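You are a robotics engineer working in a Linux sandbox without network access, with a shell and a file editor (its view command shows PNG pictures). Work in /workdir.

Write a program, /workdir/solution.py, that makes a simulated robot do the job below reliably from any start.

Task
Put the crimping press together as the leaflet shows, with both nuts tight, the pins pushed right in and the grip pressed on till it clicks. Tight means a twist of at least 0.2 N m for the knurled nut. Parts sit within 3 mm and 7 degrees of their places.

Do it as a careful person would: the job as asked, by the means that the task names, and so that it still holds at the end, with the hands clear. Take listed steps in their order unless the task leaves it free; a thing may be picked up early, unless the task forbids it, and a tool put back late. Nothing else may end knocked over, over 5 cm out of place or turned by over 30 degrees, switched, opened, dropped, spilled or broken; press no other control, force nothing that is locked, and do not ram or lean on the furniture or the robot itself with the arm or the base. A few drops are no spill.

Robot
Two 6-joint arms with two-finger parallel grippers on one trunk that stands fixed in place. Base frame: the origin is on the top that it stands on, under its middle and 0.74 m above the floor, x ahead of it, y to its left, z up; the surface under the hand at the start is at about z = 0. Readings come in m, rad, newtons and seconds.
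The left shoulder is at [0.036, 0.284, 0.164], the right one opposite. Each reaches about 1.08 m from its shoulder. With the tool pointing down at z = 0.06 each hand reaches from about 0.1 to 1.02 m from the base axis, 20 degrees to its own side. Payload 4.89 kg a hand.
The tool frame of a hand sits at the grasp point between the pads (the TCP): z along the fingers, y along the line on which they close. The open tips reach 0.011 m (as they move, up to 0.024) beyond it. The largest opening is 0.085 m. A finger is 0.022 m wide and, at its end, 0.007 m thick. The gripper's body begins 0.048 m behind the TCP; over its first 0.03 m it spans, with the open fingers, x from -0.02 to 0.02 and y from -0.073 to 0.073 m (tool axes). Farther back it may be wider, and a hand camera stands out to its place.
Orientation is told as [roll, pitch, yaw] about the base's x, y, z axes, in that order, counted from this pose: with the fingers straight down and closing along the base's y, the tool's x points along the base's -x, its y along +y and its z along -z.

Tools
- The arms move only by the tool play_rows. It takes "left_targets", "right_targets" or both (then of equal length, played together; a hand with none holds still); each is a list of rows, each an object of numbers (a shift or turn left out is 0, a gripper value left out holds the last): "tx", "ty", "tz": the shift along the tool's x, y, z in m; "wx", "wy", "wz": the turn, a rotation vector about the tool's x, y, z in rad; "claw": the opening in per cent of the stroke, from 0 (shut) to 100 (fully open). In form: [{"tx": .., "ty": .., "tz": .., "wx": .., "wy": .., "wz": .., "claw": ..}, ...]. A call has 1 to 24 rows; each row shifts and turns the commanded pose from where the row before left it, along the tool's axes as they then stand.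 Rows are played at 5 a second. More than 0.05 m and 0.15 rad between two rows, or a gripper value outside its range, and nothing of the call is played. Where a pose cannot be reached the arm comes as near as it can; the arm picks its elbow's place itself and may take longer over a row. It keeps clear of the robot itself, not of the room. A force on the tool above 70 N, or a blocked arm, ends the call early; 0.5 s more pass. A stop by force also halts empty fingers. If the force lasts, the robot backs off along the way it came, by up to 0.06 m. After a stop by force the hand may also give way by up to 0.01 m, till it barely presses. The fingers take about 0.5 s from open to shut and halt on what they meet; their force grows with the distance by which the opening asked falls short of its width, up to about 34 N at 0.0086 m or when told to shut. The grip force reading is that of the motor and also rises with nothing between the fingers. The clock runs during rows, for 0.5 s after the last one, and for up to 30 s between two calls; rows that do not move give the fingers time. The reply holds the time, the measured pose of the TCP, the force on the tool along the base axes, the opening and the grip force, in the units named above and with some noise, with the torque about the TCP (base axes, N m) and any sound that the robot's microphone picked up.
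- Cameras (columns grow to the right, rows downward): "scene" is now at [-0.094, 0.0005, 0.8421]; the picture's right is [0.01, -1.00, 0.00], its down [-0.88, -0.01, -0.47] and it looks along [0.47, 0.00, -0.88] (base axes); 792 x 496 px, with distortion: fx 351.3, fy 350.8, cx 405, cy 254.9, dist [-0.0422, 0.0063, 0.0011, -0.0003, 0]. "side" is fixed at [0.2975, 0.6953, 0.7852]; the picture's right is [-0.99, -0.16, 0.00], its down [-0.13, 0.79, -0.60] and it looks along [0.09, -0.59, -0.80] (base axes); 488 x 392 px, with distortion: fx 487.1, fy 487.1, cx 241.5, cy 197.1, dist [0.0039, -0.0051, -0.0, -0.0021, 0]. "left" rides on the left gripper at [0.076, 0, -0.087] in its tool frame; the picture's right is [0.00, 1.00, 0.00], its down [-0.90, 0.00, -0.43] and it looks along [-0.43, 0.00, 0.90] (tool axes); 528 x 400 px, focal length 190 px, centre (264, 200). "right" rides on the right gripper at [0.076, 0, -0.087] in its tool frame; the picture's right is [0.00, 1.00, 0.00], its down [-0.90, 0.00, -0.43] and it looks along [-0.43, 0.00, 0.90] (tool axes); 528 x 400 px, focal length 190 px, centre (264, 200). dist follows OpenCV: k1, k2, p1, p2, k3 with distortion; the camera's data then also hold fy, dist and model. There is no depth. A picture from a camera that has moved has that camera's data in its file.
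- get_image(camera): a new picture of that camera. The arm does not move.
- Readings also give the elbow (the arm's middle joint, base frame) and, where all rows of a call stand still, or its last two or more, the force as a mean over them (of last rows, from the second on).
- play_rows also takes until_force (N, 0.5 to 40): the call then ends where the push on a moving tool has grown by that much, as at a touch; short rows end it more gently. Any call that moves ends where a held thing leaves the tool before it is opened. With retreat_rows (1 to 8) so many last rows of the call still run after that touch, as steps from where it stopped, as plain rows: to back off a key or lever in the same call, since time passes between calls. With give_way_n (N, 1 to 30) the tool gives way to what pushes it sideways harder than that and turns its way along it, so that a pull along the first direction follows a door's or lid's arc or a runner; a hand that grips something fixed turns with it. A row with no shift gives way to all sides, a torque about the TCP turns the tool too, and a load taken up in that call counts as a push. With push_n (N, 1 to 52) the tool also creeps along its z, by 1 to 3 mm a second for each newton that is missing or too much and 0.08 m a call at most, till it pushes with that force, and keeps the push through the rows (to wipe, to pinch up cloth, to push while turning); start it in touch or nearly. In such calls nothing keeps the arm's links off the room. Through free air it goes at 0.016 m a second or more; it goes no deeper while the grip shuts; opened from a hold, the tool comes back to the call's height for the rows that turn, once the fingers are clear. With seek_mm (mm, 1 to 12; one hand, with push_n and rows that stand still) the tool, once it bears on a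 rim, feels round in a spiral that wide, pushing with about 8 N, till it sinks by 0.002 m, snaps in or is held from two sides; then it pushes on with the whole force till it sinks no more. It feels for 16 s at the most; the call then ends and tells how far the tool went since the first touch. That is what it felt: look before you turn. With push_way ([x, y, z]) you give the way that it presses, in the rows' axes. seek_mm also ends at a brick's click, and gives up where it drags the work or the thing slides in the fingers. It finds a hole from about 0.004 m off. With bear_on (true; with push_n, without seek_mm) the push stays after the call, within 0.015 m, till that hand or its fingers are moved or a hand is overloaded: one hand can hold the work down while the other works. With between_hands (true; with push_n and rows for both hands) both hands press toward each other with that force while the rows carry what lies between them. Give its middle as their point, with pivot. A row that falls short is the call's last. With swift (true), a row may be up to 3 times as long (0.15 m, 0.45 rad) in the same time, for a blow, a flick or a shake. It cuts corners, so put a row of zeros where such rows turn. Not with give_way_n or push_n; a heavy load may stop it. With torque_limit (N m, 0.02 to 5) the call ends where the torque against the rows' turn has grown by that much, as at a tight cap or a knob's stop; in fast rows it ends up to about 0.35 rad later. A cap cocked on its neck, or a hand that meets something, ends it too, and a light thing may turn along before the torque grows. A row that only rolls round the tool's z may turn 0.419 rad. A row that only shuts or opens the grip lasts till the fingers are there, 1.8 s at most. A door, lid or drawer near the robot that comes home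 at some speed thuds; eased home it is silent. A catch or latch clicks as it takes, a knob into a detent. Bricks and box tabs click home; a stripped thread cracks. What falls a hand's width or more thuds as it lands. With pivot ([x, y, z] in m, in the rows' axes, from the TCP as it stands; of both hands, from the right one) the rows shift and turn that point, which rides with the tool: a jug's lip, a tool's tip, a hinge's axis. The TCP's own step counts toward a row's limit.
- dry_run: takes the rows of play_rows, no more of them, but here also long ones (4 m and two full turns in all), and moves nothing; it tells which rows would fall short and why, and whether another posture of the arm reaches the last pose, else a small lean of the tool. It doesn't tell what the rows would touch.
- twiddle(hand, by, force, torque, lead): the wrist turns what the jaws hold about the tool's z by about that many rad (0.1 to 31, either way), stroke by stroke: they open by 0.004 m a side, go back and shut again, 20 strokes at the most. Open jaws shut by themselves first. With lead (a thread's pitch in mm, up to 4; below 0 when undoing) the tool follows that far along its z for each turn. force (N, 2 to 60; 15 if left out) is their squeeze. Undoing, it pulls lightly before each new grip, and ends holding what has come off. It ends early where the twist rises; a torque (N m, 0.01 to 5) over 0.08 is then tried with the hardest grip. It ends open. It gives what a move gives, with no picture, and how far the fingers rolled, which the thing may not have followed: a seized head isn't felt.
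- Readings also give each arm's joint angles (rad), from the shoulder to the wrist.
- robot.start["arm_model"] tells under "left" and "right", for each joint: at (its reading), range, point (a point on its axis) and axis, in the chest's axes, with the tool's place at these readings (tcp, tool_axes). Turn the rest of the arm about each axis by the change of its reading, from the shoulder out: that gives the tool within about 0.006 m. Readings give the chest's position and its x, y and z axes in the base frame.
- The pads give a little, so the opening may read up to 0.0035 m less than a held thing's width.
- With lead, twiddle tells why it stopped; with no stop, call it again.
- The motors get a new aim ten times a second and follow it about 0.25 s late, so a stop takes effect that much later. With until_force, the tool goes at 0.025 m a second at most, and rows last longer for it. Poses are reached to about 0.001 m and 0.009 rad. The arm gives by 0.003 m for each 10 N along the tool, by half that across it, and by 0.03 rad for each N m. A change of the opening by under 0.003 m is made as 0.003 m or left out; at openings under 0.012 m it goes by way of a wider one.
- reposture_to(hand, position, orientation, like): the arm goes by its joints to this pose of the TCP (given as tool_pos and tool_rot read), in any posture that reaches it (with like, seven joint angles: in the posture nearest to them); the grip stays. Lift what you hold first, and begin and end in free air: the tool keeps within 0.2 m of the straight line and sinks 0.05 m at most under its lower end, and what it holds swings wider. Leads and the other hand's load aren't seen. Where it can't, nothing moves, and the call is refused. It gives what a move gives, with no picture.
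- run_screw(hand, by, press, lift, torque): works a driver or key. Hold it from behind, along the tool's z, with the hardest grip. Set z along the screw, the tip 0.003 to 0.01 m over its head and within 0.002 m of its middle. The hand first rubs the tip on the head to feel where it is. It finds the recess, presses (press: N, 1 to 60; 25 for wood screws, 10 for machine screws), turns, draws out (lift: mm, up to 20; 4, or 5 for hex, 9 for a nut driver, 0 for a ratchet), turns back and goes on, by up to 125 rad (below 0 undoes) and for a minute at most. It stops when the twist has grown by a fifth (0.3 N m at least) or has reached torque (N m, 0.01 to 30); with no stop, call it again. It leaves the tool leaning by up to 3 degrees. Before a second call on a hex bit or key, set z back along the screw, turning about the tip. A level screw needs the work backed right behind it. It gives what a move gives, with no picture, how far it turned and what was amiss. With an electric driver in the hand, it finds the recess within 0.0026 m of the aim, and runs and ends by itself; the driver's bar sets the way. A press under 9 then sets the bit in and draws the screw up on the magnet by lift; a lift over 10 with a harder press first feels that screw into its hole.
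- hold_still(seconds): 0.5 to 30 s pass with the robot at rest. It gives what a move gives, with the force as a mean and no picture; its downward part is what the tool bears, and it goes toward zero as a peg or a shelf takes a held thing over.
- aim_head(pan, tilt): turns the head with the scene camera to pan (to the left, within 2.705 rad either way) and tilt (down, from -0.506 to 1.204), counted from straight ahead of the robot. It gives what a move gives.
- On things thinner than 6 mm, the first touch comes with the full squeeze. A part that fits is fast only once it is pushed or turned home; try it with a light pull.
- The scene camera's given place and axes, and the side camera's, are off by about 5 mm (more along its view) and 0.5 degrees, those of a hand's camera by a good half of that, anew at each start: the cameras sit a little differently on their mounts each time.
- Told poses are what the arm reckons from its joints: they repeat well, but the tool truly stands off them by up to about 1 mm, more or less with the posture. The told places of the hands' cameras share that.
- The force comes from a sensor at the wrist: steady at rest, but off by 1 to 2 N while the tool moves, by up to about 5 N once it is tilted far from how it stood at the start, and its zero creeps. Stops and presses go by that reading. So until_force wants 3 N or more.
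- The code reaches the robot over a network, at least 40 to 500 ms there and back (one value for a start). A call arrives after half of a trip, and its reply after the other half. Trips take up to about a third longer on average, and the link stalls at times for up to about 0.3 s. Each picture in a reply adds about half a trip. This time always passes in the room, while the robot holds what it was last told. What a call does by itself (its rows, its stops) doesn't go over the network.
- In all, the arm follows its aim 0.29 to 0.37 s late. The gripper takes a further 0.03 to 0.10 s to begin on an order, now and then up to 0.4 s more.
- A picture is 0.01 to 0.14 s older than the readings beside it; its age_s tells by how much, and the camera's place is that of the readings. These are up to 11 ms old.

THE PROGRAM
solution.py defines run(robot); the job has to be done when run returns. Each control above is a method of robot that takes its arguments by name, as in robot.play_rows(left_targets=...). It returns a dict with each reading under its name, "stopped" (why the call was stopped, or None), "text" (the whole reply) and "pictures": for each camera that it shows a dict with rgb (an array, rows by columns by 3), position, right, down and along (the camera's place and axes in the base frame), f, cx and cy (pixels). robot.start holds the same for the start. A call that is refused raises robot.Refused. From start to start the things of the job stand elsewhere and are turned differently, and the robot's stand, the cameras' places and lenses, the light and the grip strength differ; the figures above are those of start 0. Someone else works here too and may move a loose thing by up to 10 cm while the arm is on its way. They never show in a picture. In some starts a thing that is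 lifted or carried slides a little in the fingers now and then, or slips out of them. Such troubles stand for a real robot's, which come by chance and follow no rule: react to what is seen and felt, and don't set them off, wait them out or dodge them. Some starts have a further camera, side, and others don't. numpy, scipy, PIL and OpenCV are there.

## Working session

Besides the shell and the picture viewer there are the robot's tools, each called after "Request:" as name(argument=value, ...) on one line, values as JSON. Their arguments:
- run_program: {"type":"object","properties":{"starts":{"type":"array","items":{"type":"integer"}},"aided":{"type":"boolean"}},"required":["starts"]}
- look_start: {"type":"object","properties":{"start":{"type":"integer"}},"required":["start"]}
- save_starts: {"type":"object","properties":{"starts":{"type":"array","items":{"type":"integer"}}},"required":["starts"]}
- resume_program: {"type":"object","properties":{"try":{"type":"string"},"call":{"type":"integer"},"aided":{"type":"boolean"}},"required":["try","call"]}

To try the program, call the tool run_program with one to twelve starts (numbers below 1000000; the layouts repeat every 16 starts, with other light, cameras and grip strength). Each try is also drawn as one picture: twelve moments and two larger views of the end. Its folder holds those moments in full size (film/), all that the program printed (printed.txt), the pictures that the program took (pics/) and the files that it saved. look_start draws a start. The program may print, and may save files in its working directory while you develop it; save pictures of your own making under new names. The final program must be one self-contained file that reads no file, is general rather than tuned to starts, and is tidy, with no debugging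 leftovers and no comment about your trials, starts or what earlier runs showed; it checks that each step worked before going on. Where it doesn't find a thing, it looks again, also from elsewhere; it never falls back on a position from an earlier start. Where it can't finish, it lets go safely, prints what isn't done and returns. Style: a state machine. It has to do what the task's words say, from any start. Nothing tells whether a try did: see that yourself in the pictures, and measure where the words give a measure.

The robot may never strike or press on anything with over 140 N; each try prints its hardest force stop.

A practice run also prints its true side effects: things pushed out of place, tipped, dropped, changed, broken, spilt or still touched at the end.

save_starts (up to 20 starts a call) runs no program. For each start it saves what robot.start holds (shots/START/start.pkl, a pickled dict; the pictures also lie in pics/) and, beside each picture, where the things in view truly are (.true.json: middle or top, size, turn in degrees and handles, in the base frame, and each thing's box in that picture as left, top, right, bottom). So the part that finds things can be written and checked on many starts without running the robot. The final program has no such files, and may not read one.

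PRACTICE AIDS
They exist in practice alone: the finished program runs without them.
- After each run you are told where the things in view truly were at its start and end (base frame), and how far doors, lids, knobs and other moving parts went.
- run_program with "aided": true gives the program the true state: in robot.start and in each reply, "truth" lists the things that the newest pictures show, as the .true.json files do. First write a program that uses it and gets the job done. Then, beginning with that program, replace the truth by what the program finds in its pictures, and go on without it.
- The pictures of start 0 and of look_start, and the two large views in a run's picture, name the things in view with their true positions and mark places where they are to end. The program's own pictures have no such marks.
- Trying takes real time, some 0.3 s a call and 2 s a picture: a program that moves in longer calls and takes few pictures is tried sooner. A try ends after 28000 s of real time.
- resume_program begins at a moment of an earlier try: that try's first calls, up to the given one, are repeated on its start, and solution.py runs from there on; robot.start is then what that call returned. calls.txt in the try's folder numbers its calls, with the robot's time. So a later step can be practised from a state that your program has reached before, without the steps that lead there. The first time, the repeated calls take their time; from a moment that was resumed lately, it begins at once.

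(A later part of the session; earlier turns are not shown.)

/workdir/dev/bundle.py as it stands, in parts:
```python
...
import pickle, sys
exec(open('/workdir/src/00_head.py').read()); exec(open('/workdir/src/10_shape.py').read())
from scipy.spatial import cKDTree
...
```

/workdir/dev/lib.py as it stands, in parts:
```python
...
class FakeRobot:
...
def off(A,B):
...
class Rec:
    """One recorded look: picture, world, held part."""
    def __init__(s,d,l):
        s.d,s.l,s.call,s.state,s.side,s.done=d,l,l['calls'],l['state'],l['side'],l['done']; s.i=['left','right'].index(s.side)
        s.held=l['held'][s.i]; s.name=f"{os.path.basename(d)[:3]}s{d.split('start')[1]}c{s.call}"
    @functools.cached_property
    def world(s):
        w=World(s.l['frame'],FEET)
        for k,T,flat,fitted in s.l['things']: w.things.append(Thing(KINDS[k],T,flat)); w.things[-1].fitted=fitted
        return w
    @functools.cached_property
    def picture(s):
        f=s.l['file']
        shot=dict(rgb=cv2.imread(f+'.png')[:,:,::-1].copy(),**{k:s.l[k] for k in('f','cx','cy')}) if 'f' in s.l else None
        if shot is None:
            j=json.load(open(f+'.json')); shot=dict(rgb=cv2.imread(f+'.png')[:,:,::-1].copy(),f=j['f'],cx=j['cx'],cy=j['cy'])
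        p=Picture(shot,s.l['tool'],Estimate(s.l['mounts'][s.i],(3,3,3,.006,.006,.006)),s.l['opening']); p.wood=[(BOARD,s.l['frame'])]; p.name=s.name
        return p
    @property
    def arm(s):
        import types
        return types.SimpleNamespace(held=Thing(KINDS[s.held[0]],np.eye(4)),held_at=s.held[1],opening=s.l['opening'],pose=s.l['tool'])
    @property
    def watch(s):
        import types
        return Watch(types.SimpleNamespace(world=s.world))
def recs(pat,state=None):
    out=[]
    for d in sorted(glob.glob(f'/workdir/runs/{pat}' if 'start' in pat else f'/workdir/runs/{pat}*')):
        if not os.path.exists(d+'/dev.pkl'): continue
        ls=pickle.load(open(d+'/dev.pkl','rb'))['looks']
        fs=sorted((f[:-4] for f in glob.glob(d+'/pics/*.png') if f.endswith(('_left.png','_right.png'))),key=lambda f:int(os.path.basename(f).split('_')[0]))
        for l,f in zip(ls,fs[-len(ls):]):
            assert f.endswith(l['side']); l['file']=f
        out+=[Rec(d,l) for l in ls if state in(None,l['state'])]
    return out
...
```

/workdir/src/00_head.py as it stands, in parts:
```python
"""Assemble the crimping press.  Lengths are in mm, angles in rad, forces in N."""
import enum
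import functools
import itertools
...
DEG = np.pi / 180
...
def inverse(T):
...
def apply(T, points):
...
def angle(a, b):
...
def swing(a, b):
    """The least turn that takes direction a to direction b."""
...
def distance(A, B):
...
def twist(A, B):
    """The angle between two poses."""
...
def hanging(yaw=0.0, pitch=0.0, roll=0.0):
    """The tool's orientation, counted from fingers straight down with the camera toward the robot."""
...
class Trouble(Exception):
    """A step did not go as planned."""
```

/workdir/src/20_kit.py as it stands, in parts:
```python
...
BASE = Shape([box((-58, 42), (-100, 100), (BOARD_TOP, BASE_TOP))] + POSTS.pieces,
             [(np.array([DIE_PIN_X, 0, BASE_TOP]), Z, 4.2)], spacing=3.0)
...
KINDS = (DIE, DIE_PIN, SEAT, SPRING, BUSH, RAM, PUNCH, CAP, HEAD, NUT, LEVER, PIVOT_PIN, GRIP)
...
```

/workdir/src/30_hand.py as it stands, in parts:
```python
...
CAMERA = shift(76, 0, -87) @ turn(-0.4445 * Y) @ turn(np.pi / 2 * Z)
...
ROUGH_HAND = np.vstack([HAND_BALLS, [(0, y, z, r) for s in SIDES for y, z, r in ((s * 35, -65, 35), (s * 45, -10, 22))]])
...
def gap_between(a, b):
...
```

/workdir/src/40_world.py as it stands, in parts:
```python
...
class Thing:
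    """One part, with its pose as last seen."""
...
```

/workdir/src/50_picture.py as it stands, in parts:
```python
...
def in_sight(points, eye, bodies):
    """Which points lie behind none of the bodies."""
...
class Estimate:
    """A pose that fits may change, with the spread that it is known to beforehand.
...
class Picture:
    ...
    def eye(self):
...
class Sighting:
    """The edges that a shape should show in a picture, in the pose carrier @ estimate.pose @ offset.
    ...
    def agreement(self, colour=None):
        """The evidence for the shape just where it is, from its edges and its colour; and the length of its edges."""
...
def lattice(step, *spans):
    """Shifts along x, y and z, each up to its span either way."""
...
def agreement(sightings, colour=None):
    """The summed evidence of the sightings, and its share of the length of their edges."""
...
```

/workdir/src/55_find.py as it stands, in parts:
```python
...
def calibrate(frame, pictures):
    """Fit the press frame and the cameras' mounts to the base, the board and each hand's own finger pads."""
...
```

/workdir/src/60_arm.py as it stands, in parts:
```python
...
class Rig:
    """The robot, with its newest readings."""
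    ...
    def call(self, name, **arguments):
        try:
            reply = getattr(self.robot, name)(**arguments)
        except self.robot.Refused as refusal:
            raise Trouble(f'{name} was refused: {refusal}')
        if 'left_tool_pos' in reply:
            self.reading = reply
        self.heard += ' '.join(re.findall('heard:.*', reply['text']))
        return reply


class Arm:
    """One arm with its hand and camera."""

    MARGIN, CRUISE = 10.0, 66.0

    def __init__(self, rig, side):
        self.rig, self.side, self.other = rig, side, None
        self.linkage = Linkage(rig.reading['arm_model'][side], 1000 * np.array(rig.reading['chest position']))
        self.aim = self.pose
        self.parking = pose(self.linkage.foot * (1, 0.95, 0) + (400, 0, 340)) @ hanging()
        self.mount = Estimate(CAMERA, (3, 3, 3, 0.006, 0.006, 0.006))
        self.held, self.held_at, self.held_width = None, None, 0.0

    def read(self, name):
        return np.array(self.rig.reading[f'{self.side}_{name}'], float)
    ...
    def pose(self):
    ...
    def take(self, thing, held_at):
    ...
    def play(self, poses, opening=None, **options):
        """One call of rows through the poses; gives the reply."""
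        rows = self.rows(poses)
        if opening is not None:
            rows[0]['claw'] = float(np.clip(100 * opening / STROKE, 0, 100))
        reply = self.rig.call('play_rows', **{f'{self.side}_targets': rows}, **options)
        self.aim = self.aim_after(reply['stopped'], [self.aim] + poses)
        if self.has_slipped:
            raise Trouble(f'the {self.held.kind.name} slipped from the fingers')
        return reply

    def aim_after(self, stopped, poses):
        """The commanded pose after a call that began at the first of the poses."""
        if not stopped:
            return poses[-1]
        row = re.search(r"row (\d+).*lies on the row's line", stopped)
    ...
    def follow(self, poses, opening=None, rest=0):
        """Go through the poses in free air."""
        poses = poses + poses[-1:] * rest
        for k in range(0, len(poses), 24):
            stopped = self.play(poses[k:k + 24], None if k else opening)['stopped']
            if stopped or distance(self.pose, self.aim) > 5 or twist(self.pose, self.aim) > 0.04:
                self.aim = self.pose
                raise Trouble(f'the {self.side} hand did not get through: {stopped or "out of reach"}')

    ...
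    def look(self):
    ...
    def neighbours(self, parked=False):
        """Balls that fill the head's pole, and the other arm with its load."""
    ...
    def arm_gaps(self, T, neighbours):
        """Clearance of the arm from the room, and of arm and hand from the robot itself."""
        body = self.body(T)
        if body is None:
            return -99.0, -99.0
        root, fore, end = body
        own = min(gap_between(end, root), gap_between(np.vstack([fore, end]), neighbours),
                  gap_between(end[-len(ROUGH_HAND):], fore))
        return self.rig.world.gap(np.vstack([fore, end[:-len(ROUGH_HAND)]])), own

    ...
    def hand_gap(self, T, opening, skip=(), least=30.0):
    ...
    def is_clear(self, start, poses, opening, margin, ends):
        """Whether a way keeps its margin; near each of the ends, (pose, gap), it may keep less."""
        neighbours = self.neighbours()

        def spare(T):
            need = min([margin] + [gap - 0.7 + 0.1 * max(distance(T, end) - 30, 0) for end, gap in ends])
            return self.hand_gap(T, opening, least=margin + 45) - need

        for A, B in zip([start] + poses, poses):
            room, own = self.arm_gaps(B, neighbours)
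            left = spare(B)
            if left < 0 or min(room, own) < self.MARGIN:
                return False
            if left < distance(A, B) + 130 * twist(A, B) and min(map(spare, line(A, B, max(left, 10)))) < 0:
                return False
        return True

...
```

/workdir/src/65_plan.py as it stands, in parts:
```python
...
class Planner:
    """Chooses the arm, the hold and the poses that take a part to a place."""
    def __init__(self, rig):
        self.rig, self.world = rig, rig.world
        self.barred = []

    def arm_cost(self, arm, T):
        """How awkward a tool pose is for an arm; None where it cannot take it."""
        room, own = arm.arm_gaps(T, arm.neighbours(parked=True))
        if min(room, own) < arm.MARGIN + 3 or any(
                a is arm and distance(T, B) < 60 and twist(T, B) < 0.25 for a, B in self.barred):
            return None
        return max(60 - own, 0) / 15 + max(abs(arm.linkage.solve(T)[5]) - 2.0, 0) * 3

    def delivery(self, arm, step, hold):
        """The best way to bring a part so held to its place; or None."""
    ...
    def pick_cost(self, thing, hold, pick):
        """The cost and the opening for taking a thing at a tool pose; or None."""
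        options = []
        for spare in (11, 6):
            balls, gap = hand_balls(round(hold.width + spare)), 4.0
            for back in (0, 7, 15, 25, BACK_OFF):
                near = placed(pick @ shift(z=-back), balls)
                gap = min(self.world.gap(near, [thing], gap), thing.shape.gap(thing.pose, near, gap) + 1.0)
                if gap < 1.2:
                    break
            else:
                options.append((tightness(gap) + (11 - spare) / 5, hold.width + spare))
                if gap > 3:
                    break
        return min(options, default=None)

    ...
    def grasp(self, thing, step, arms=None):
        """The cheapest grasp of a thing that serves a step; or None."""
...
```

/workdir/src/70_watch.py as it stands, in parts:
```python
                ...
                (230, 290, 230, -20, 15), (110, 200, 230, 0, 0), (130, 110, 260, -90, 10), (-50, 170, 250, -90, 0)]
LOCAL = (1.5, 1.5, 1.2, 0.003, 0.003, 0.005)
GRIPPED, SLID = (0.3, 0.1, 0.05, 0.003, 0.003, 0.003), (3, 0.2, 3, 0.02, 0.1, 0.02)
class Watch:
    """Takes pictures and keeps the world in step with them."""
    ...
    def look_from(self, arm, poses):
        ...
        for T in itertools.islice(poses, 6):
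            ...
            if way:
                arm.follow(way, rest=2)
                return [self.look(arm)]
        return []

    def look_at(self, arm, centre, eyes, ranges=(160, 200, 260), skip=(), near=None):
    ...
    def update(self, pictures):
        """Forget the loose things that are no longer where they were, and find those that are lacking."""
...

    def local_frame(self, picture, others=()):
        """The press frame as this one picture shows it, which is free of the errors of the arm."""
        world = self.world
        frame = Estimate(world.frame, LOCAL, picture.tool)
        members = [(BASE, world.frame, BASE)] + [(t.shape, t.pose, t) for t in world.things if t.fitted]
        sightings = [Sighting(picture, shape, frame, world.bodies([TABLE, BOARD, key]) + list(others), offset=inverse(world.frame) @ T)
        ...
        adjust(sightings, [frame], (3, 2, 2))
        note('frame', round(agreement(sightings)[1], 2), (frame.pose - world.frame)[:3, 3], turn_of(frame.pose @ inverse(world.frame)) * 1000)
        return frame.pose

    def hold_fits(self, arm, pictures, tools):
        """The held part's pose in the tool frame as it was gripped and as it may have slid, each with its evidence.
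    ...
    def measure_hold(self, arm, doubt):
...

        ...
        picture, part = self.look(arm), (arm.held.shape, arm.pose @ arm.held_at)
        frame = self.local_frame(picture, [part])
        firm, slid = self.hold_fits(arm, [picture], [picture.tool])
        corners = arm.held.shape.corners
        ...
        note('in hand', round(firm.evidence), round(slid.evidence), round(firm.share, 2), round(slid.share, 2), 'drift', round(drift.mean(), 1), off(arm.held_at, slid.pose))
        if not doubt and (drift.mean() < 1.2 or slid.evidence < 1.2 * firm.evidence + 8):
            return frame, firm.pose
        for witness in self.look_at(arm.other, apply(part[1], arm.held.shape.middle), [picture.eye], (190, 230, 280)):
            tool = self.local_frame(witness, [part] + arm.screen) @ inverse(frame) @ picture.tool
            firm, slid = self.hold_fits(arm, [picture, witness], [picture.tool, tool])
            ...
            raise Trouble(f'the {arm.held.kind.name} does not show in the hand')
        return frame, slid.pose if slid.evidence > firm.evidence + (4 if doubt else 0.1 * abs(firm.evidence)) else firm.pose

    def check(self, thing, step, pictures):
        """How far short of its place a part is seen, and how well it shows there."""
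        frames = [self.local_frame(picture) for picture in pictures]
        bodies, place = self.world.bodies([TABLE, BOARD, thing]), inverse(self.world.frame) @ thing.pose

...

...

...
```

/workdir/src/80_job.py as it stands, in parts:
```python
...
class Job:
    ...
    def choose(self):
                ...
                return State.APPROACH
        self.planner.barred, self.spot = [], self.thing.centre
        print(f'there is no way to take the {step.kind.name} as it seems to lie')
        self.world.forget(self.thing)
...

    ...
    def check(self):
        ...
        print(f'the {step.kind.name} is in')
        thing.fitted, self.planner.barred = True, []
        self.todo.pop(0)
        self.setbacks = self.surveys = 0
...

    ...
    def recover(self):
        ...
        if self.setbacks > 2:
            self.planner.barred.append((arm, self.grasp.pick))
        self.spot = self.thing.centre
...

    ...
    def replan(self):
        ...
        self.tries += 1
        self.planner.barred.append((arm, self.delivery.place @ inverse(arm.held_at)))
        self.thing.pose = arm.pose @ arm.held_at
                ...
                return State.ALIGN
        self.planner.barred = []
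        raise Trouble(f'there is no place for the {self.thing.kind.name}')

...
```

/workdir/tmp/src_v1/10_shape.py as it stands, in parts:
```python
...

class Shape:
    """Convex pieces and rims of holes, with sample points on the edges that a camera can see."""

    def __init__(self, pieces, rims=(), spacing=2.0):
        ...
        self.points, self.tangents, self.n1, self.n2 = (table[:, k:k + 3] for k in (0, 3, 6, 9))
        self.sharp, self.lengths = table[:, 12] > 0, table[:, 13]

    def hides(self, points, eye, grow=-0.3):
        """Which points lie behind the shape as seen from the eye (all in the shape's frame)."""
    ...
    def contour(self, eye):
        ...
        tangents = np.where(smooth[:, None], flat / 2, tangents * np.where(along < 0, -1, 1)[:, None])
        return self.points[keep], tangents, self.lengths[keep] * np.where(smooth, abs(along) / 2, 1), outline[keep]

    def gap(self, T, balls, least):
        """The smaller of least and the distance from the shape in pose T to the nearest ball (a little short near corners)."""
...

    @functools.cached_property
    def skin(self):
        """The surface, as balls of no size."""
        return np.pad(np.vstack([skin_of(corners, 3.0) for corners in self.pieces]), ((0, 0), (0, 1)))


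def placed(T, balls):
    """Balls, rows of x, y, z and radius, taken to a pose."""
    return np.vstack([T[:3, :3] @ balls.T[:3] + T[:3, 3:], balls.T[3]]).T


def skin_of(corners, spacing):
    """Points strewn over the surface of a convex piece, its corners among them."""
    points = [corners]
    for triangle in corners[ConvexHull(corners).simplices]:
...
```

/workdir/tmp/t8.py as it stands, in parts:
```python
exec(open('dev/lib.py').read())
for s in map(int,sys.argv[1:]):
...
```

View /workdir/tmp/a.png

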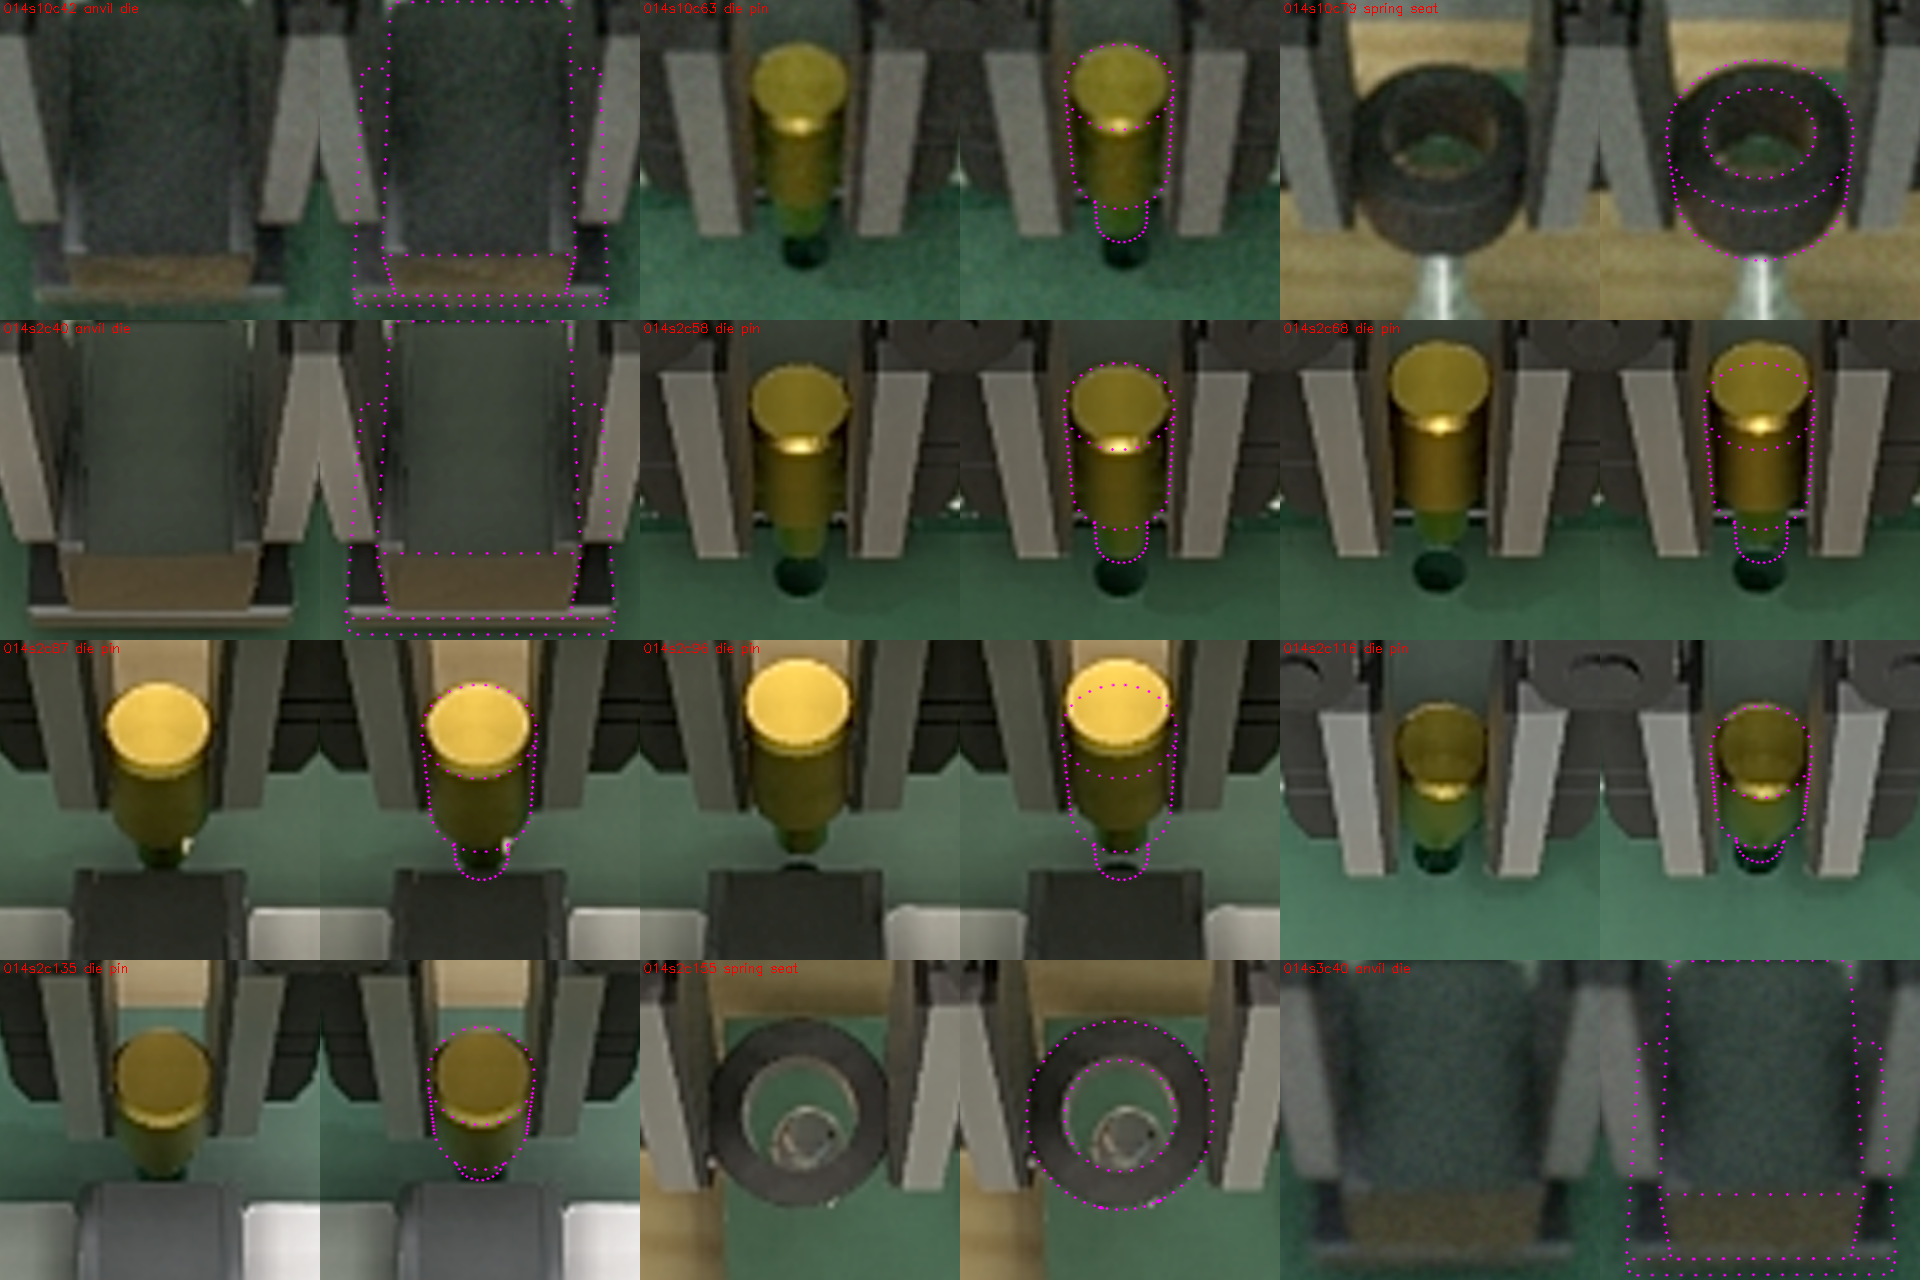

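```bash
cd /workdir; python3 - <<'E'
import re
p='src/10_shape.py'; s=open(p).read()
s=s.replace("""        self.sharp, self.lengths = table[:, 12] > 0, table[:, 13]
""","""        self.sharp, self.lengths = table[:, 12] > 0, table[:, 13]
        self.inset = BEVEL * self.sharp[:, None] * (self.n1 + self.n2) * (1 - (self.n1 * self.n2).sum(1, keepdims=True))
""")
s=s.replace("return self.points[keep], tangents,","return (self.points - self.inset)[keep], tangents,")
s=s.replace("class Shape:","BEVEL = float(os.environ.get('BEVEL', 0))\n\n\nclass Shape:")
open(p,'w').write(s)
p='dev/lib.py'; s=open(p).read()
i=s.index("    @property\n    def arm(s):"); j=s.index("def recs(")
s=s[:i]+'''    @functools.cached_property
    def rig(s):
        import types
        rig=Rig(FakeRobot(8)); rig.world=s.world; rig.reading=dict(rig.reading)
        for a,T,o,h,m in zip(rig.arms,s.l['poses'],s.l['openings'],s.l['held'],s.l['mounts']):
            e=Rotation.from_matrix((T@inverse(hanging()))[:3,:3]).as_euler('xyz')
            rig.reading.update({a.side+'_tool_pos':T[:3,3]/1000,a.side+'_tool_rot':e,a.side+'_opening':o/1000}); a.aim=T; a.mount.pose=m
            if h: a.take(Thing(KINDS[h[0]],np.eye(4)),h[1])
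        return rig
    @property
    def arm(s): return s.rig.arms[s.i]
    @property
    def watch(s): return Watch(s.rig,Planner(s.rig))
'''+s[j:]
open(p,'w').write(s)
E
cat > tmp/b1.py <<'E'
exec(open('dev/lib.py').read())
def note(*a): pass
R=[];F=[]
for d in sys.argv[1:]:
    rs=recs(d); sv=[r for r in rs if r.state=='survey'][:14]
    mounts=[Estimate(CAMERA,(3,3,3,.006,.006,.006)) for k in (0,1)]
    for r in sv: r.picture.mount=mounts[r.i]
    G=calibrate(sv[0].l['frame'],[r.picture for r in sv])
    print(d,G[:3,3],round(agreement([Sighting(r.picture,BASE,Estimate(G)) for r in sv])[1],3),[off(CAMERA,m.pose) for m in mounts])
    for r in rs:
        if r.state!='align' or not r.held: continue
        old=r.world.frame; r.world.frame=G
        for t in r.world.things:
            if t.fitted: t.pose=G@inverse(old)@t.pose
        p=r.picture; p.mount=mounts[r.i]; a=r.arm; part=(a.held.shape,p.tool@a.held_at)
        fr=r.watch.local_frame(p,[part]); c=apply(part[1],a.held.shape.middle)
        firm,slid=r.watch.hold_fits(a,[p],[p.tool])
        cm=a.held.shape.middle; ds=apply(slid.pose,cm)-apply(a.held_at,cm)
        F.append((apply(fr@inverse(G),c)-c)@p.tool[:3,:3]); R.append((firm.share,slid.share,*ds))
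        print('  ',r.name,a.held.kind.name,F[-1],np.round(R[-1],2))
print('frame mean',np.mean(F,0),'sd',np.std(F,0),'hold',np.median(R,0),np.mean(R,0)[:2])
E
(BEVEL=0 OMP_NUM_THREADS=1 python3 tmp/b1.py 014_start3 014_start6 014_start9 014_start10 > tmp/o1.txt 2>&1 &  BEVEL=0.3 OMP_NUM_THREADS=1 python3 tmp/b1.py 014_start3 014_start6 014_start9 014_start10 > tmp/o2.txt 2>&1; wait); cat tmp/o1.txt tmp/o2.txt
```

```text
014_start3 [320.39 -64.87  -0.17] 0.286 ['<[ 1.01 -0.31  2.83] [-1 -1  3]>', '<[-1.17 -0.57  1.71] [ 0 -2  0]>']
   014s3c40 anvil die [-0.06  0.15  0.99] [ 0.31  0.5   2.33 -0.11 -2.48]
   014s3c58 die pin [-0.31 -0.13  1.19] [ 0.45  0.53 -2.47 -0.02  2.26]
   014s3c75 spring seat [-1.13 -0.28  2.22] [ 0.3   0.5  -3.06 -0.17  5.12]
014_start6 [320.28 -65.32  -0.05] 0.33 ['<[ 0.26 -2.58 -0.53] [ 1 -2 -1]>', '<[ 0.26 -0.64  5.97] [ 0 -2  0]>']
   014s6c39 anvil die [-0.37  0.23 -0.24] [ 0.42  0.49  2.83 -0.12 -3.3 ]
   014s6c74 anvil die [-0.44  0.1   0.35] [ 0.35  0.58  3.12 -0.01 -3.24]
   014s6c92 die pin [-0.21 -0.13  0.3 ] [ 0.55  0.59 -6.65 -0.15  7.74]
   014s6c110 spring seat [-0.43 -0.58 -0.24] [ 0.37  0.4   1.42  0.12 -2.37]
014_start9 [320.14 -14.91  -0.43] 0.305 ['<[ 0.62 -1.53 -3.86] [-1  1  0]>', '<[ 0.83 -0.11 -1.54] [-2 -7 -3]>']
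   014s9c41 anvil die [-0.55  0.28  0.62] [ 0.37  0.46 -1.41  0.03 -3.71]
   014s9c59 die pin [-0.55  0.48  0.2 ] [ 0.47  0.56 -0.47 -0.19  0.78]
   014s9c75 spring seat [0.18 0.62 1.13] [ 0.37  0.51 -3.26 -0.08  4.78]
014_start10 [ 320.17 -114.96   -0.3 ] 0.311 ['<[-1.66 -1.58  0.49] [4 3 1]>', '<[ 0.24 -1.57 -3.94] [-4  5  2]>']
   014s10c42 anvil die [-0.15 -0.16  0.31] [ 0.51  0.64  3.64 -0.02 -3.75]
   014s10c63 die pin [-0.24  0.02  0.14] [ 0.5   0.57 -1.88  0.21  2.08]
   014s10c79 spring seat [-0.58 -0.02  1.81] [ 0.46  0.57 -1.97  0.06  2.71]
frame mean [-0.37  0.05  0.68] sd [0.3  0.31 0.72] hold [ 0.42  0.53 -1.41 -0.02  0.78] [0.42 0.53]
014_start3 [320.34 -64.8    0.33] 0.291 ['<[1.27 0.37 2.94] [ 1 -2  3]>', '<[-1.21  0.09  1.9 ] [ 2 -2  0]>']
   014s3c40 anvil die [0.05 0.08 0.89] [ 0.17  0.42  3.03 -0.01 -4.19]
   014s3c58 die pin [-0.29 -0.19  1.07] [ 0.44  0.49  0.29  0.13 -2.  ]
   014s3c75 spring seat [-0.84  0.08  1.91] [ 0.46  0.52 -1.42 -0.06  2.11]
014_start6 [320.27 -65.25   0.7 ] 0.33 ['<[ 0.36 -1.71 -0.57] [ 3 -3  0]>', '<[-0.02 -0.11  6.3 ] [2 0 1]>']
   014s6c39 anvil die [-0.21  0.06  0.2 ] [ 0.27  0.45  3.52  0.1  -4.6 ]
   014s6c74 anvil die [-0.25 -0.02  0.37] [ 0.2   0.42  3.34  0.04 -4.53]
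   014s6c92 die pin [-0.19 -0.18  0.25] [ 0.48  0.57  2.8  -0.04 -5.14]
   014s6c110 spring seat [ 0.03 -0.42 -0.89] [ 0.28  0.42  2.22  0.06 -4.38]
014_start9 [320.05 -14.88   0.49] 0.303 ['<[ 0.76 -0.7  -3.92] [2 0 0]>', '<[ 0.71  0.66 -1.53] [ 0 -6 -3]>']
   014s9c41 anvil die [-0.55  0.21  0.79] [ 0.2   0.38 -0.39  0.05 -6.07]
   014s9c59 die pin [-0.63  0.31  0.35] [ 0.49  0.52  2.79  0.02 -4.28]
   014s9c75 spring seat [0.36 0.69 0.53] [ 0.45  0.52 -0.74 -0.04  0.49]
014_start10 [ 320.12 -115.      0.49] 0.31 ['<[-1.59 -0.85  0.52] [6 2 1]>', '<[ 0.14 -0.91 -3.87] [-2  6  1]>']
   014s10c42 anvil die [-0.09 -0.24  0.48] [ 0.45  0.48  1.54  0.14 -1.96]
   014s10c63 die pin [-0.17  0.11  0.23] [ 0.52  0.55  1.28  0.1  -2.67]
   014s10c79 spring seat [-0.29  0.14  1.69] [ 0.55  0.59 -0.39  0.02 -0.12]
frame mean [-0.24  0.05  0.61] sd [0.3  0.27 0.68] hold [ 0.45  0.49  1.54  0.04 -4.19] [0.38 0.49]
```

```bash
cd /workdir; cp -r src tmp/src_v2; python3 - <<'E'
def sub(p,*pairs):
    s=open(p).read()
    for a,b in pairs:
        assert s.count(a)==1,(p,a,s.count(a))
        s=s.replace(a,b)
    open(p,'w').write(s)
open('/workdir/dev/ed.py','w').write('''def sub(p,*pairs):
    p='/workdir/src/'+p if not p.startswith('/') else p
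    s=open(p).read()
    for a,b in pairs:
        assert s.count(a)==1,(p,a,s.count(a))
        s=s.replace(a,b)
    open(p,'w').write(s)
''')
sub('src/10_shape.py',("BEVEL = float(os.environ.get('BEVEL', 0))\n\n\n",""),
 ("        self.inset = BEVEL * self.sharp[:, None] * (self.n1 + self.n2) * (1 - (self.n1 * self.n2).sum(1, keepdims=True))\n",""),
 ("(self.points - self.inset)[keep]","self.points[keep]"))
sub('src/00_head.py',('''    """A step did not go as planned."""
''','''    """A step did not go as planned."""


class OutOfReach(Trouble):
    """An arm fell short of a pose."""
'''))
sub('src/60_arm.py',
("        self.held, self.held_at, self.held_width = None, None, 0.0\n","        self.held, self.held_at, self.held_width = None, None, 0.0\n        self.barred = []\n"),
("""            raise Trouble(f'the {self.held.kind.name} slipped from the fingers')
""","""            raise Trouble(f'the {self.held.kind.name} slipped from the fingers')
        if 'out of reach' in reply['text'] and not reply['stopped']:
            self.barred.append(self.aim)
            self.aim = self.pose
            if distance(self.aim, poses[-1]) > 2 or twist(self.aim, poses[-1]) > 0.03:
                raise OutOfReach(f'the {self.side} arm fell short')
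"""),
("""raise Trouble(f'the {self.side} hand did not get through: {stopped or "out of reach"}')""","""raise Trouble(f'the {self.side} hand did not get through: {stopped or "it is off its way"}')"""),
("""        own = min(gap_between(end, root), gap_between(np.vstack([fore, end]), neighbours),
                  gap_between(end[-len(ROUGH_HAND):], fore))
        return self.rig.world.gap(np.vstack([fore, end[:-len(ROUGH_HAND)]])), own""",
"""        wrist, hand = np.split(end, [-len(ROUGH_HAND)])
        own = min(gap_between(wrist, root) - 30, gap_between(hand, np.vstack([root, fore])) - 22,
                  gap_between(np.vstack([fore, end]), neighbours) - 5)
        return self.rig.world.gap(np.vstack([fore, wrist])), own"""),
("""            room, own = self.arm_gaps(B, neighbours)
            left = spare(B)
            if left < 0 or min(room, own) < self.MARGIN:
                return False
""","""            left = spare(B)
            if left < 0 or min(self.arm_gaps(B, neighbours)) < cramped:
                return False
"""),
("""        neighbours = self.neighbours()

        def spare""","""        neighbours = self.neighbours()
        cramped = np.clip(min(self.arm_gaps(start, neighbours)) - 1, -20, self.MARGIN)

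        def spare"""),
)
sub('src/65_plan.py',
("        self.barred = []\n",""),
("""        if min(room, own) < arm.MARGIN + 3 or any(
                a is arm and distance(T, B) < 60 and twist(T, B) < 0.25 for a, B in self.barred):
            return None
        return max(60 - own, 0) / 15 +""","""        if min(room, own) < arm.MARGIN + 3 or any(distance(T, B) < 60 and twist(T, B) < 0.25 for B in arm.barred):
            return None
        return max(45 - own, 0) / 12 +"""),
("""        options = []
        for yaw, slant, reach in itertools.product(np.arange(0, 360, 20) * DEG, np.array([8, 25, 42, 55, 68]) * DEG, ranges):
            sight = np.sin(slant) * np.array([np.cos(yaw), np.sin(yaw), 0]) - np.cos(slant) * Z
            T = pose(centre - reach * sight) @ hanging(yaw, 20 * DEG - slant) @ pose(-CAMERA[:3, 3])
            alike = sum(max(55 * DEG - angle(sight, centre - eye), 0) for eye in earlier)
            options.append((twist(T, near) + 9 * alike + reach / 60 + 2 * abs(slant - 36 * DEG), T))
        around = centre + lattice(6, 6, 6, 0)
        for _, T in sorted(options, key=lambda option: option[0]):
            if in_sight(around, (T @ CAMERA)[:3, 3], bodies).mean() > 0.7:
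                awkward = self.arm_cost(arm, T)
                if awkward is not None and awkward < 3.2 and arm.hand_gap(T, arm.opening) > 14:
                    yield T
""","""        options, around = [], centre + lattice(5, 10, 10, 0)
        for yaw, slant in itertools.product(np.arange(0, 360, 20) * DEG, np.array([8, 25, 42, 55, 68]) * DEG):
            sight = np.sin(slant) * np.array([np.cos(yaw), np.sin(yaw), 0]) - np.cos(slant) * Z
            shown = in_sight(around, centre - max(ranges) * sight, bodies).mean()
            alike = sum(max(55 * DEG - angle(sight, centre - eye), 0) for eye in earlier)
            for reach in ranges if shown > 0.2 else ():
                T = pose(centre - reach * sight) @ hanging(yaw, 20 * DEG - slant) @ pose(-CAMERA[:3, 3])
                options.append((twist(T, near) + 9 * alike + reach / 60 + 2 * abs(slant - 36 * DEG) - 8 * shown, T))
        for _, T in sorted(options, key=lambda option: option[0]):
            awkward = self.arm_cost(arm, T)
            if awkward is not None and awkward < 2.4 and arm.hand_gap(T, arm.opening) > 14:
                yield T
"""))
sub('src/70_watch.py',
("LOCAL = (1.5, 1.5, 1.2, 0.003, 0.003, 0.005)","LOCAL = (1.2, 1.2, 0.01, 1e-4, 1e-4, 0.003)"),
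("""            if way:
                arm.follow(way, rest=2)
                return [self.look(arm)]
""","""            if way:
                with contextlib.suppress(OutOfReach):
                    arm.follow(way, rest=2)
                    return [self.look(arm)]
"""),
('''    def local_frame(self, picture, others=()):
        """The press frame as this one picture shows it, which is free of the errors of the arm."""
        world = self.world
        frame = Estimate(world.frame, LOCAL, picture.tool)
''','''    def local_frame(self, picture, focus, others=()):
        """The press frame, set right across the line of sight to a place: free of the errors of the arm."""
        world = self.world
        frame = Estimate(world.frame, LOCAL, pose(focus) @ swing(Z, focus - picture.eye))
'''),
("(frame.pose - world.frame)[:3, 3], turn_of","apply(frame.pose @ inverse(world.frame), focus) - focus, turn_of"),
("        frame = self.local_frame(picture, [part])\n","        centre = apply(part[1], arm.held.shape.middle)\n        frame = self.local_frame(picture, centre, [part])\n"),
("slid.evidence < 1.2 * firm.evidence + 8","slid.evidence < 1.5 * firm.evidence + 8"),
("arm.other, apply(part[1], arm.held.shape.middle), [picture.eye]","arm.other, centre, [picture.eye]"),
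("self.local_frame(witness, [part] + arm.screen)","self.local_frame(witness, centre, [part] + arm.screen)"),
("(4 if doubt else 0.1 * abs(firm.evidence))","(0.1 if doubt else 0.3) * abs(firm.evidence)"),
("frames = [self.local_frame(picture) for picture in pictures]","frames = [self.local_frame(picture, thing.centre) for picture in pictures]"),
)
sub('src/00_head.py',("import enum\n","import contextlib\nimport enum\n"))
sub('src/80_job.py',
("        self.planner.barred, self.spot = [], self.thing.centre\n","        self.rig.lift_bars()\n        self.spot = self.thing.centre\n"),
("        thing.fitted, self.planner.barred = True, []\n","        thing.fitted = True\n        self.rig.lift_bars()\n"),
("self.planner.barred.append((arm, self.grasp.pick))","arm.barred.append(self.grasp.pick)"),
("self.planner.barred.append((arm, self.delivery.place @ inverse(arm.held_at)))","arm.barred.append(self.delivery.place @ inverse(arm.held_at))"),
("        self.planner.barred = []\n","        self.rig.lift_bars()\n"))
sub('src/60_arm.py',("""        return reply


class Arm""","""        return reply

    def lift_bars(self):
        \"\"\"Allow the poses again that the arms have been kept from.\"\"\"
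        for arm in self.arms:
            arm.barred = []


class Arm"""))
E
grep -n "advance\|snap" runs/013_start5/printed.txt runs/012_start5/printed.txt | cut -c1-220 | tail -20; (OMP_NUM_THREADS=1 python3 tmp/t8.py 0 1 2 3 4 5 6 7 > tmp/o1.txt 2>&1 & OMP_NUM_THREADS=1 python3 tmp/t8.py 8 9 10 11 12 13 14 15 > tmp/o2.txt 2>&1; wait); cat tmp/o1.txt tmp/o2.txt | cut -c1-170
```

```text
runs/013_start5/printed.txt:6:  [289 554s] advance 41 left 41.16 <[-0.01 -0.66  0.07] [-2  4  0]> [-0.5  0.3  0.3] [-0.06 -0.07  0.02]
runs/013_start5/printed.txt:7:  [290 556s] advance 34 left 34.36 <[-0.09 -0.38  0.47] [-2  4  0]> [-1.2 -0.7 -0.2] [ 0.08 -0.14  0.01]
runs/013_start5/printed.txt:8:  [291 558s] advance 8 left 7.76 <[-0.01 -0.16  0.03] [-2  4  0]> [-0.9  0.3  1.5] [ 0.02 -0.09  0.03]
runs/013_start5/printed.txt:35:  [323 604s] advance 20 left 19.52 <[ 0.01 -0.13  0.04] [-2  4  0]> [ 0.2 -0.8  1.3] [0.12 0.03 0.  ]
runs/013_start5/printed.txt:36:  [324 606s] advance 13 left 12.86 <[-0.07  0.15 -0.37] [-2  4  0]> [-0.4 -1.7 -0.2] [ 0.22 -0.06  0.03]
runs/013_start5/printed.txt:57:  [345 631s] cmd -12.00 left -7.42 push 17.1 [ -0.2 -15.7   6.9] ['heard: snap']
runs/012_start5/printed.txt:6:  [289 553s] advance 41 left 40.84 <[-0.13  0.47  0.73] [-1  1 -2]> [-0.6 -0.1  1.3] [ 0.01 -0.13  0.01]
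runs/012_start5/printed.txt:7:  [290 554s] advance 34 left 34.05 <[-0.2   0.05  1.14] [-1  3 -2]> [-2.9 -0.1 -0.8] [-0.05 -0.15  0.  ]
runs/012_start5/printed.txt:8:  [291 556s] advance 4.0 left 23.94 <[-0.24  0.52  1.36] [-2 10 -3]> [ 0.7  0.4 -0.9] [-0.01  0.01  0.04]
runs/012_start5/printed.txt:18:  [293 562s] advance 4.0 left 3.84 <[-0.02 -0.19  0.09] [ 1 -2  2]> [ 0.7 -0.3 -0.4] [0.06 0.05 0.01]
runs/012_start5/printed.txt:19:  [294 565s] advance -11.0 left -5.66 <[ 0.31  0.29 -1.76] [ 2 14  0]> [-16.4  -2.8   8.5] [ 0.02  0.29 -0.04]
start 0
   spring seat      l cost 10.5 hold 2.0 w24+11 pick lean 20 yaw -33 | end lean 20 yaw -0 short 50.0 dc 3.7 t 4.6 at [222. 377.  15.]
start 1
   press head       l cost 9.1 hold 3.0 w58+11 pick lean 0 yaw -178 | end lean 0 yaw -0 short 0.0 dc 0.0 t 4.8 at [395. -56.  29.]
start 2
   thrust cap       r cost 11.7 hold 2.0 w12+11 pick lean 40 yaw 58 | end lean 40 yaw -0 short 0.0 dc 3.1 t 7.4 at [ 144. -327.   16.]
   grip             r cost 10.1 hold 1.0 w26+11 pick lean 30 yaw 16 | end lean 41 yaw 73 short 0.0 dc 5.2 t 1.6 at [ 334. -330.   31.]
start 3
start 4
   return spring    l cost 15.2 hold 2.0 w21+11 pick lean 40 yaw -9 | end lean 50 yaw -0 short 0.0 dc 4.5 t 0.6 at [485. 262.  10.]
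start 5
start 6
   thrust cap       l cost 13.6 hold 2.0 w12+11 pick lean 30 yaw 1 | end lean 30 yaw -0 short 0.0 dc 2.0 t 6.0 at [ 177. -399.   15.]
   knurled nut     REGRASP2 r cost 4.1 hold 0.6 w26+11 pick lean 13 yaw 0 | end lean 12 yaw -8 short 0.0 dc 0.6 t 1.2 at [ 194. -250.   12.]
start 7
   thrust cap      REGRASP0 l cost 16.9 hold 1.4 w12+11 pick lean 30 yaw 10 | end lean 60 yaw 30 short 0.0 dc 6.1 t 9.2 at [ 194. -410.   18.]
start 8
   anvil die       REGRASP0 l cost 5.7 hold 2.0 w36+11 pick lean 20 yaw -49 | end lean 20 yaw 0 short 0.0 dc 1.2 t 3.5 at [211. 277.  20.]
   return spring    r cost 16.7 hold 2.0 w21+11 pick lean 41 yaw 7 | end lean 50 yaw -15 short 0.0 dc 7.4 t 4.5 at [ 179. -169.   10.]
start 9
   anvil die        r cost 11.6 hold 0.6 w24+11 pick lean 10 yaw -154 | end lean 10 yaw 0 short 0.0 dc 1.2 t 2.4 at [226. 312.  20.]
   knurled nut     REGRASP2 r cost 3.7 hold 0.0 w26+11 pick lean 13 yaw -6 | end lean 12 yaw -8 short 0.0 dc 0.6 t 1.4 at [ 197. -236.   12.]
start 10
start 11
   anvil die        l cost 8.4 hold 2.0 w24+11 pick lean 20 yaw -106 | end lean 20 yaw 0 short 0.0 dc 1.5 t 2.3 at [211. 272.  20.]
   knurled nut      r cost 9.2 hold 2.0 w26+11 pick lean 13 yaw 11 | end lean 40 yaw 0 short 0.0 dc 3.2 t 1.2 at [ 200. -265.   11.]
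start 12
start 13
   knurled nut      r cost 12.9 hold 2.0 w26+11 pick lean 28 yaw 9 | end lean 50 yaw 0 short 0.0 dc 4.5 t 1.0 at [ 201. -283.    9.]
start 14
   spring seat      l cost 8.4 hold 0.6 w24+11 pick lean 10 yaw -15 | end lean 10 yaw 0 short 52.0 dc 3.1 t 7.7 at [256. 366.  15.]
   thrust cap       r cost 8.4 hold 0.6 w12+11 pick lean 30 yaw 86 | end lean 30 yaw 0 short 0.0 dc 2.0 t 4.2 at [  75. -261.   16.]
start 15
   return spring    l cost 18.0 hold 2.0 w21+11 pick lean 60 yaw -169 | end lean 30 yaw 0 short 0.0 dc 3.0 t 2.3 at [174. 132.  10.]
   ram plate        l cost 9.0 hold 2.9 w30+11 pick lean 10 yaw -71 | end lean 10 yaw -90 short 0.0 dc 1.6 t 2.3 at [259. 377.  17.]
```

```bash
cd /workdir; sed -n 28,66p runs/013_start5/printed.txt | cut -c1-200; grep -n "stroke\|twiddle" runs/009_start5/printed.txt runs/010_start5/printed.txt runs/011_start5/printed.txt | cut -c1-330 | head
```

```text
  [313 585s] check 1.0 <[1.   0.11 1.16] [-1  8  0]> [56.97  0.46]
the pivot pin is in
  [313 585s] == grip  right cost 4.7 hold 0.6 lean 8->10 short 0.0 [ 387. -230.   21.]
  [315 591s] refit 98 0.61 [ 0.29  0.62 -0.27] 0.5
  [318 596s] grip 18.0 17.0 <[-0.05  0.44  0.52] [-5 -7 -5]> [-0.3  0.2  0.9] 35.4
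  [321 601s] in hand 158 180 0.75 <[-0.12  0.02  0.59] [0 0 0]> <[-2.61 -0.01 -1.09] [ -5 -22  -2]>
  [321 601s] frame 0.31 [0.68 0.56 0.55] [-0.94  3.31  2.13]
  [323 604s] advance 20 left 19.52 <[ 0.01 -0.13  0.04] [-2  4  0]> [ 0.2 -0.8  1.3] [0.12 0.03 0.  ]
  [324 606s] advance 13 left 12.86 <[-0.07  0.15 -0.37] [-2  4  0]> [-0.4 -1.7 -0.2] [ 0.22 -0.06  0.03]
  [325 607s] cmd 13.00 left 12.86 push 1.4 [-0.1 -1.6 -0.3] []
  [326 608s] cmd 11.75 left 11.83 push 2.0 [-0.1 -2.   0.3] []
  [327 609s] cmd 10.50 left 10.63 push 0.7 [-0.1 -0.7  0. ] []
  [328 610s] cmd 9.25 left 9.71 push 1.2 [-0.2 -1.2  0.3] []
  [329 612s] cmd 8.00 left 8.46 push 1.2 [ 0.1 -1.4 -0.3] []
  [330 613s] cmd 6.75 left 6.52 push 0.7 [ 0.3 -0.6  0.5] []
  [331 614s] cmd 5.50 left 5.60 push 0.5 [ 0.4 -0.4  0.4] []
  [332 615s] cmd 4.25 left 4.54 push 1.2 [ 0.4 -1.2  0.2] []
  [333 616s] cmd 3.00 left 3.37 push 1.4 [ 0.  -1.5  0. ] []
  [334 618s] cmd 1.75 left 2.17 push 0.6 [-0.2 -0.8 -0.3] []
  [335 619s] cmd 0.50 left 1.06 push 0.9 [ 0.1 -0.8  0.4] []
  [336 620s] cmd -0.75 left 0.30 push 0.3 [ 0.4 -0.2  0.3] []
  [337 621s] cmd -2.00 left -1.61 push 0.5 [ 0.2 -0.4  0.5] []
  [338 622s] cmd -3.25 left -3.15 push 0.9 [-0.4 -1.1 -0.5] []
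  [339 624s] cmd -4.50 left -3.81 push 0.6 [-0.2 -0.7 -0.2] []
  [340 625s] cmd -5.75 left -5.07 push 0.3 [-0.4 -0.3  0.1] []
  [341 626s] cmd -7.00 left -5.97 push 3.7 [-0.7 -3.7  0.8] []
  [342 627s] cmd -8.25 left -6.25 push 7.0 [ 0.3 -6.6  2.3] []
  [343 628s] cmd -9.50 left -6.44 push 12.2 [  0.4 -11.1   5.3] []
  [344 630s] cmd -10.75 left -6.53 push 16.4 [  0.1 -15.2   6.1] []
  [345 631s] cmd -12.00 left -7.42 push 17.1 [ -0.2 -15.7   6.9] ['heard: snap']
  [346 632s] cmd -13.25 left -7.60 push 21.4 [ -0.1 -19.5   9.1] []
  [347 633s] cmd -14.50 left -8.14 push 24.3 [  0.5 -22.2  10.1] []
  [348 635s] cmd -15.75 left -8.54 push 24.4 [ -0.2 -22.5   9.4] []
  [349 636s] cmd -17.00 left -10.32 push 24.0 [  0.3 -21.8  10.2] []
  [350 637s] cmd -18.25 left -11.87 push 24.6 [  0.2 -22.4  10.3] []
  [351 638s] cmd -19.50 left -11.96 push 24.2 [  0.5 -21.9  10.5] []
  [352 639s] cmd -20.75 left -13.80 push 24.5 [  0.6 -22.4  10.2] []
  [353 642s] relaxed -13.10605331322344 [ 0.1 -0.3 -1.7]
  [356 646s] check -3.0 <[-0.2  -0.1  -4.62] [-2 -1  0]> [124.2    0.72]
runs/009_start5/printed.txt:10:  [262 556s] twiddle <[0.45 0.63 3.06] [   5  -19 1735]> ['clock: 556.3', 'fingers rolled: 17.453', 'strokes: 7'] None ['stopped', 'text', 'clock', 'left_tool_pos', 'left_tool_rot', 'left_wrist_force', 'left_mean force', 'left_wrist_torque', 'left_opening', 'left_grasp_force', 'left_joint angles', 
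runs/009_start5/printed.txt:11:  [263 620s] twiddle <[0.36 0.33 7.06] [   3  -14 1726]> ['clock: 620.1', 'fingers rolled: 15.708', 'strokes: 6'] None ['stopped', 'text', 'clock', 'left_tool_pos', 'left_tool_rot', 'left_wrist_force', 'left_mean force', 'left_wrist_torque', 'left_opening', 'left_grasp_force', 'left_joint angles', 
runs/009_start5/printed.txt:12:  [264 683s] twiddle <[0.16 0.13 8.76] [   26     6 -2180]> ['clock: 682.6', 'fingers rolled: 8.325', 'strokes: 7'] None ['stopped', 'text', 'clock', 'left_tool_pos', 'left_tool_rot', 'left_wrist_force', 'left_mean force', 'left_wrist_torque', 'left_opening', 'left_grasp_force', 'left_joint angles'
runs/009_start5/printed.txt:13:  [265 730s] twiddle <[0.65 0.84 9.76] [   26    10 -2087]> ['clock: 730.4', 'fingers rolled: 5.166', 'strokes: 6', 'stopped: the twist at the wrist rose to the torque asked for'] the twist at the wrist rose to the torque asked for ['stopped', 'text', 'clock', 'left_tool_pos', 'left_tool_rot', 'lef
runs/009_start5/printed.txt:25:  [285 825s] twiddle <[0.19 0.39 2.69] [ -15    8 1913]> ['clock: 825.1', 'fingers rolled: 17.628', 'strokes: 7'] None ['stopped', 'text', 'clock', 'left_tool_pos', 'left_tool_rot', 'left_wrist_force', 'left_mean force', 'left_wrist_torque', 'left_opening', 'left_grasp_force', 'left_joint angles', 
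runs/009_start5/printed.txt:26:  [286 888s] twiddle <[ 1.09 -0.5   4.89] [ -22   -7 1907]> ['clock: 887.5', 'fingers rolled: 15.708', 'strokes: 6'] None ['stopped', 'text', 'clock', 'left_tool_pos', 'left_tool_rot', 'left_wrist_force', 'left_mean force', 'left_wrist_torque', 'left_opening', 'left_grasp_force', 'left_joint angles
runs/009_start5/printed.txt:27:  [287 954s] twiddle <[0.79 0.19 7.29] [ -18   -9 2039]> ['clock: 953.5', 'fingers rolled: 12.584', 'strokes: 7'] None ['stopped', 'text', 'clock', 'left_tool_pos', 'left_tool_rot', 'left_wrist_force', 'left_mean force', 'left_wrist_torque', 'left_opening', 'left_grasp_force', 'left_joint angles', 
runs/009_start5/printed.txt:28:  [288 1031s] twiddle <[ 0.69 -0.31  9.59] [    7    -2 -2221]> ['clock: 1030.9', 'fingers rolled: 7.714', 'strokes: 9', 'stopped: the twist at the wrist rose to the torque asked for'] the twist at the wrist rose to the torque asked for ['stopped', 'text', 'clock', 'left_tool_pos', 'left_tool_rot',
```

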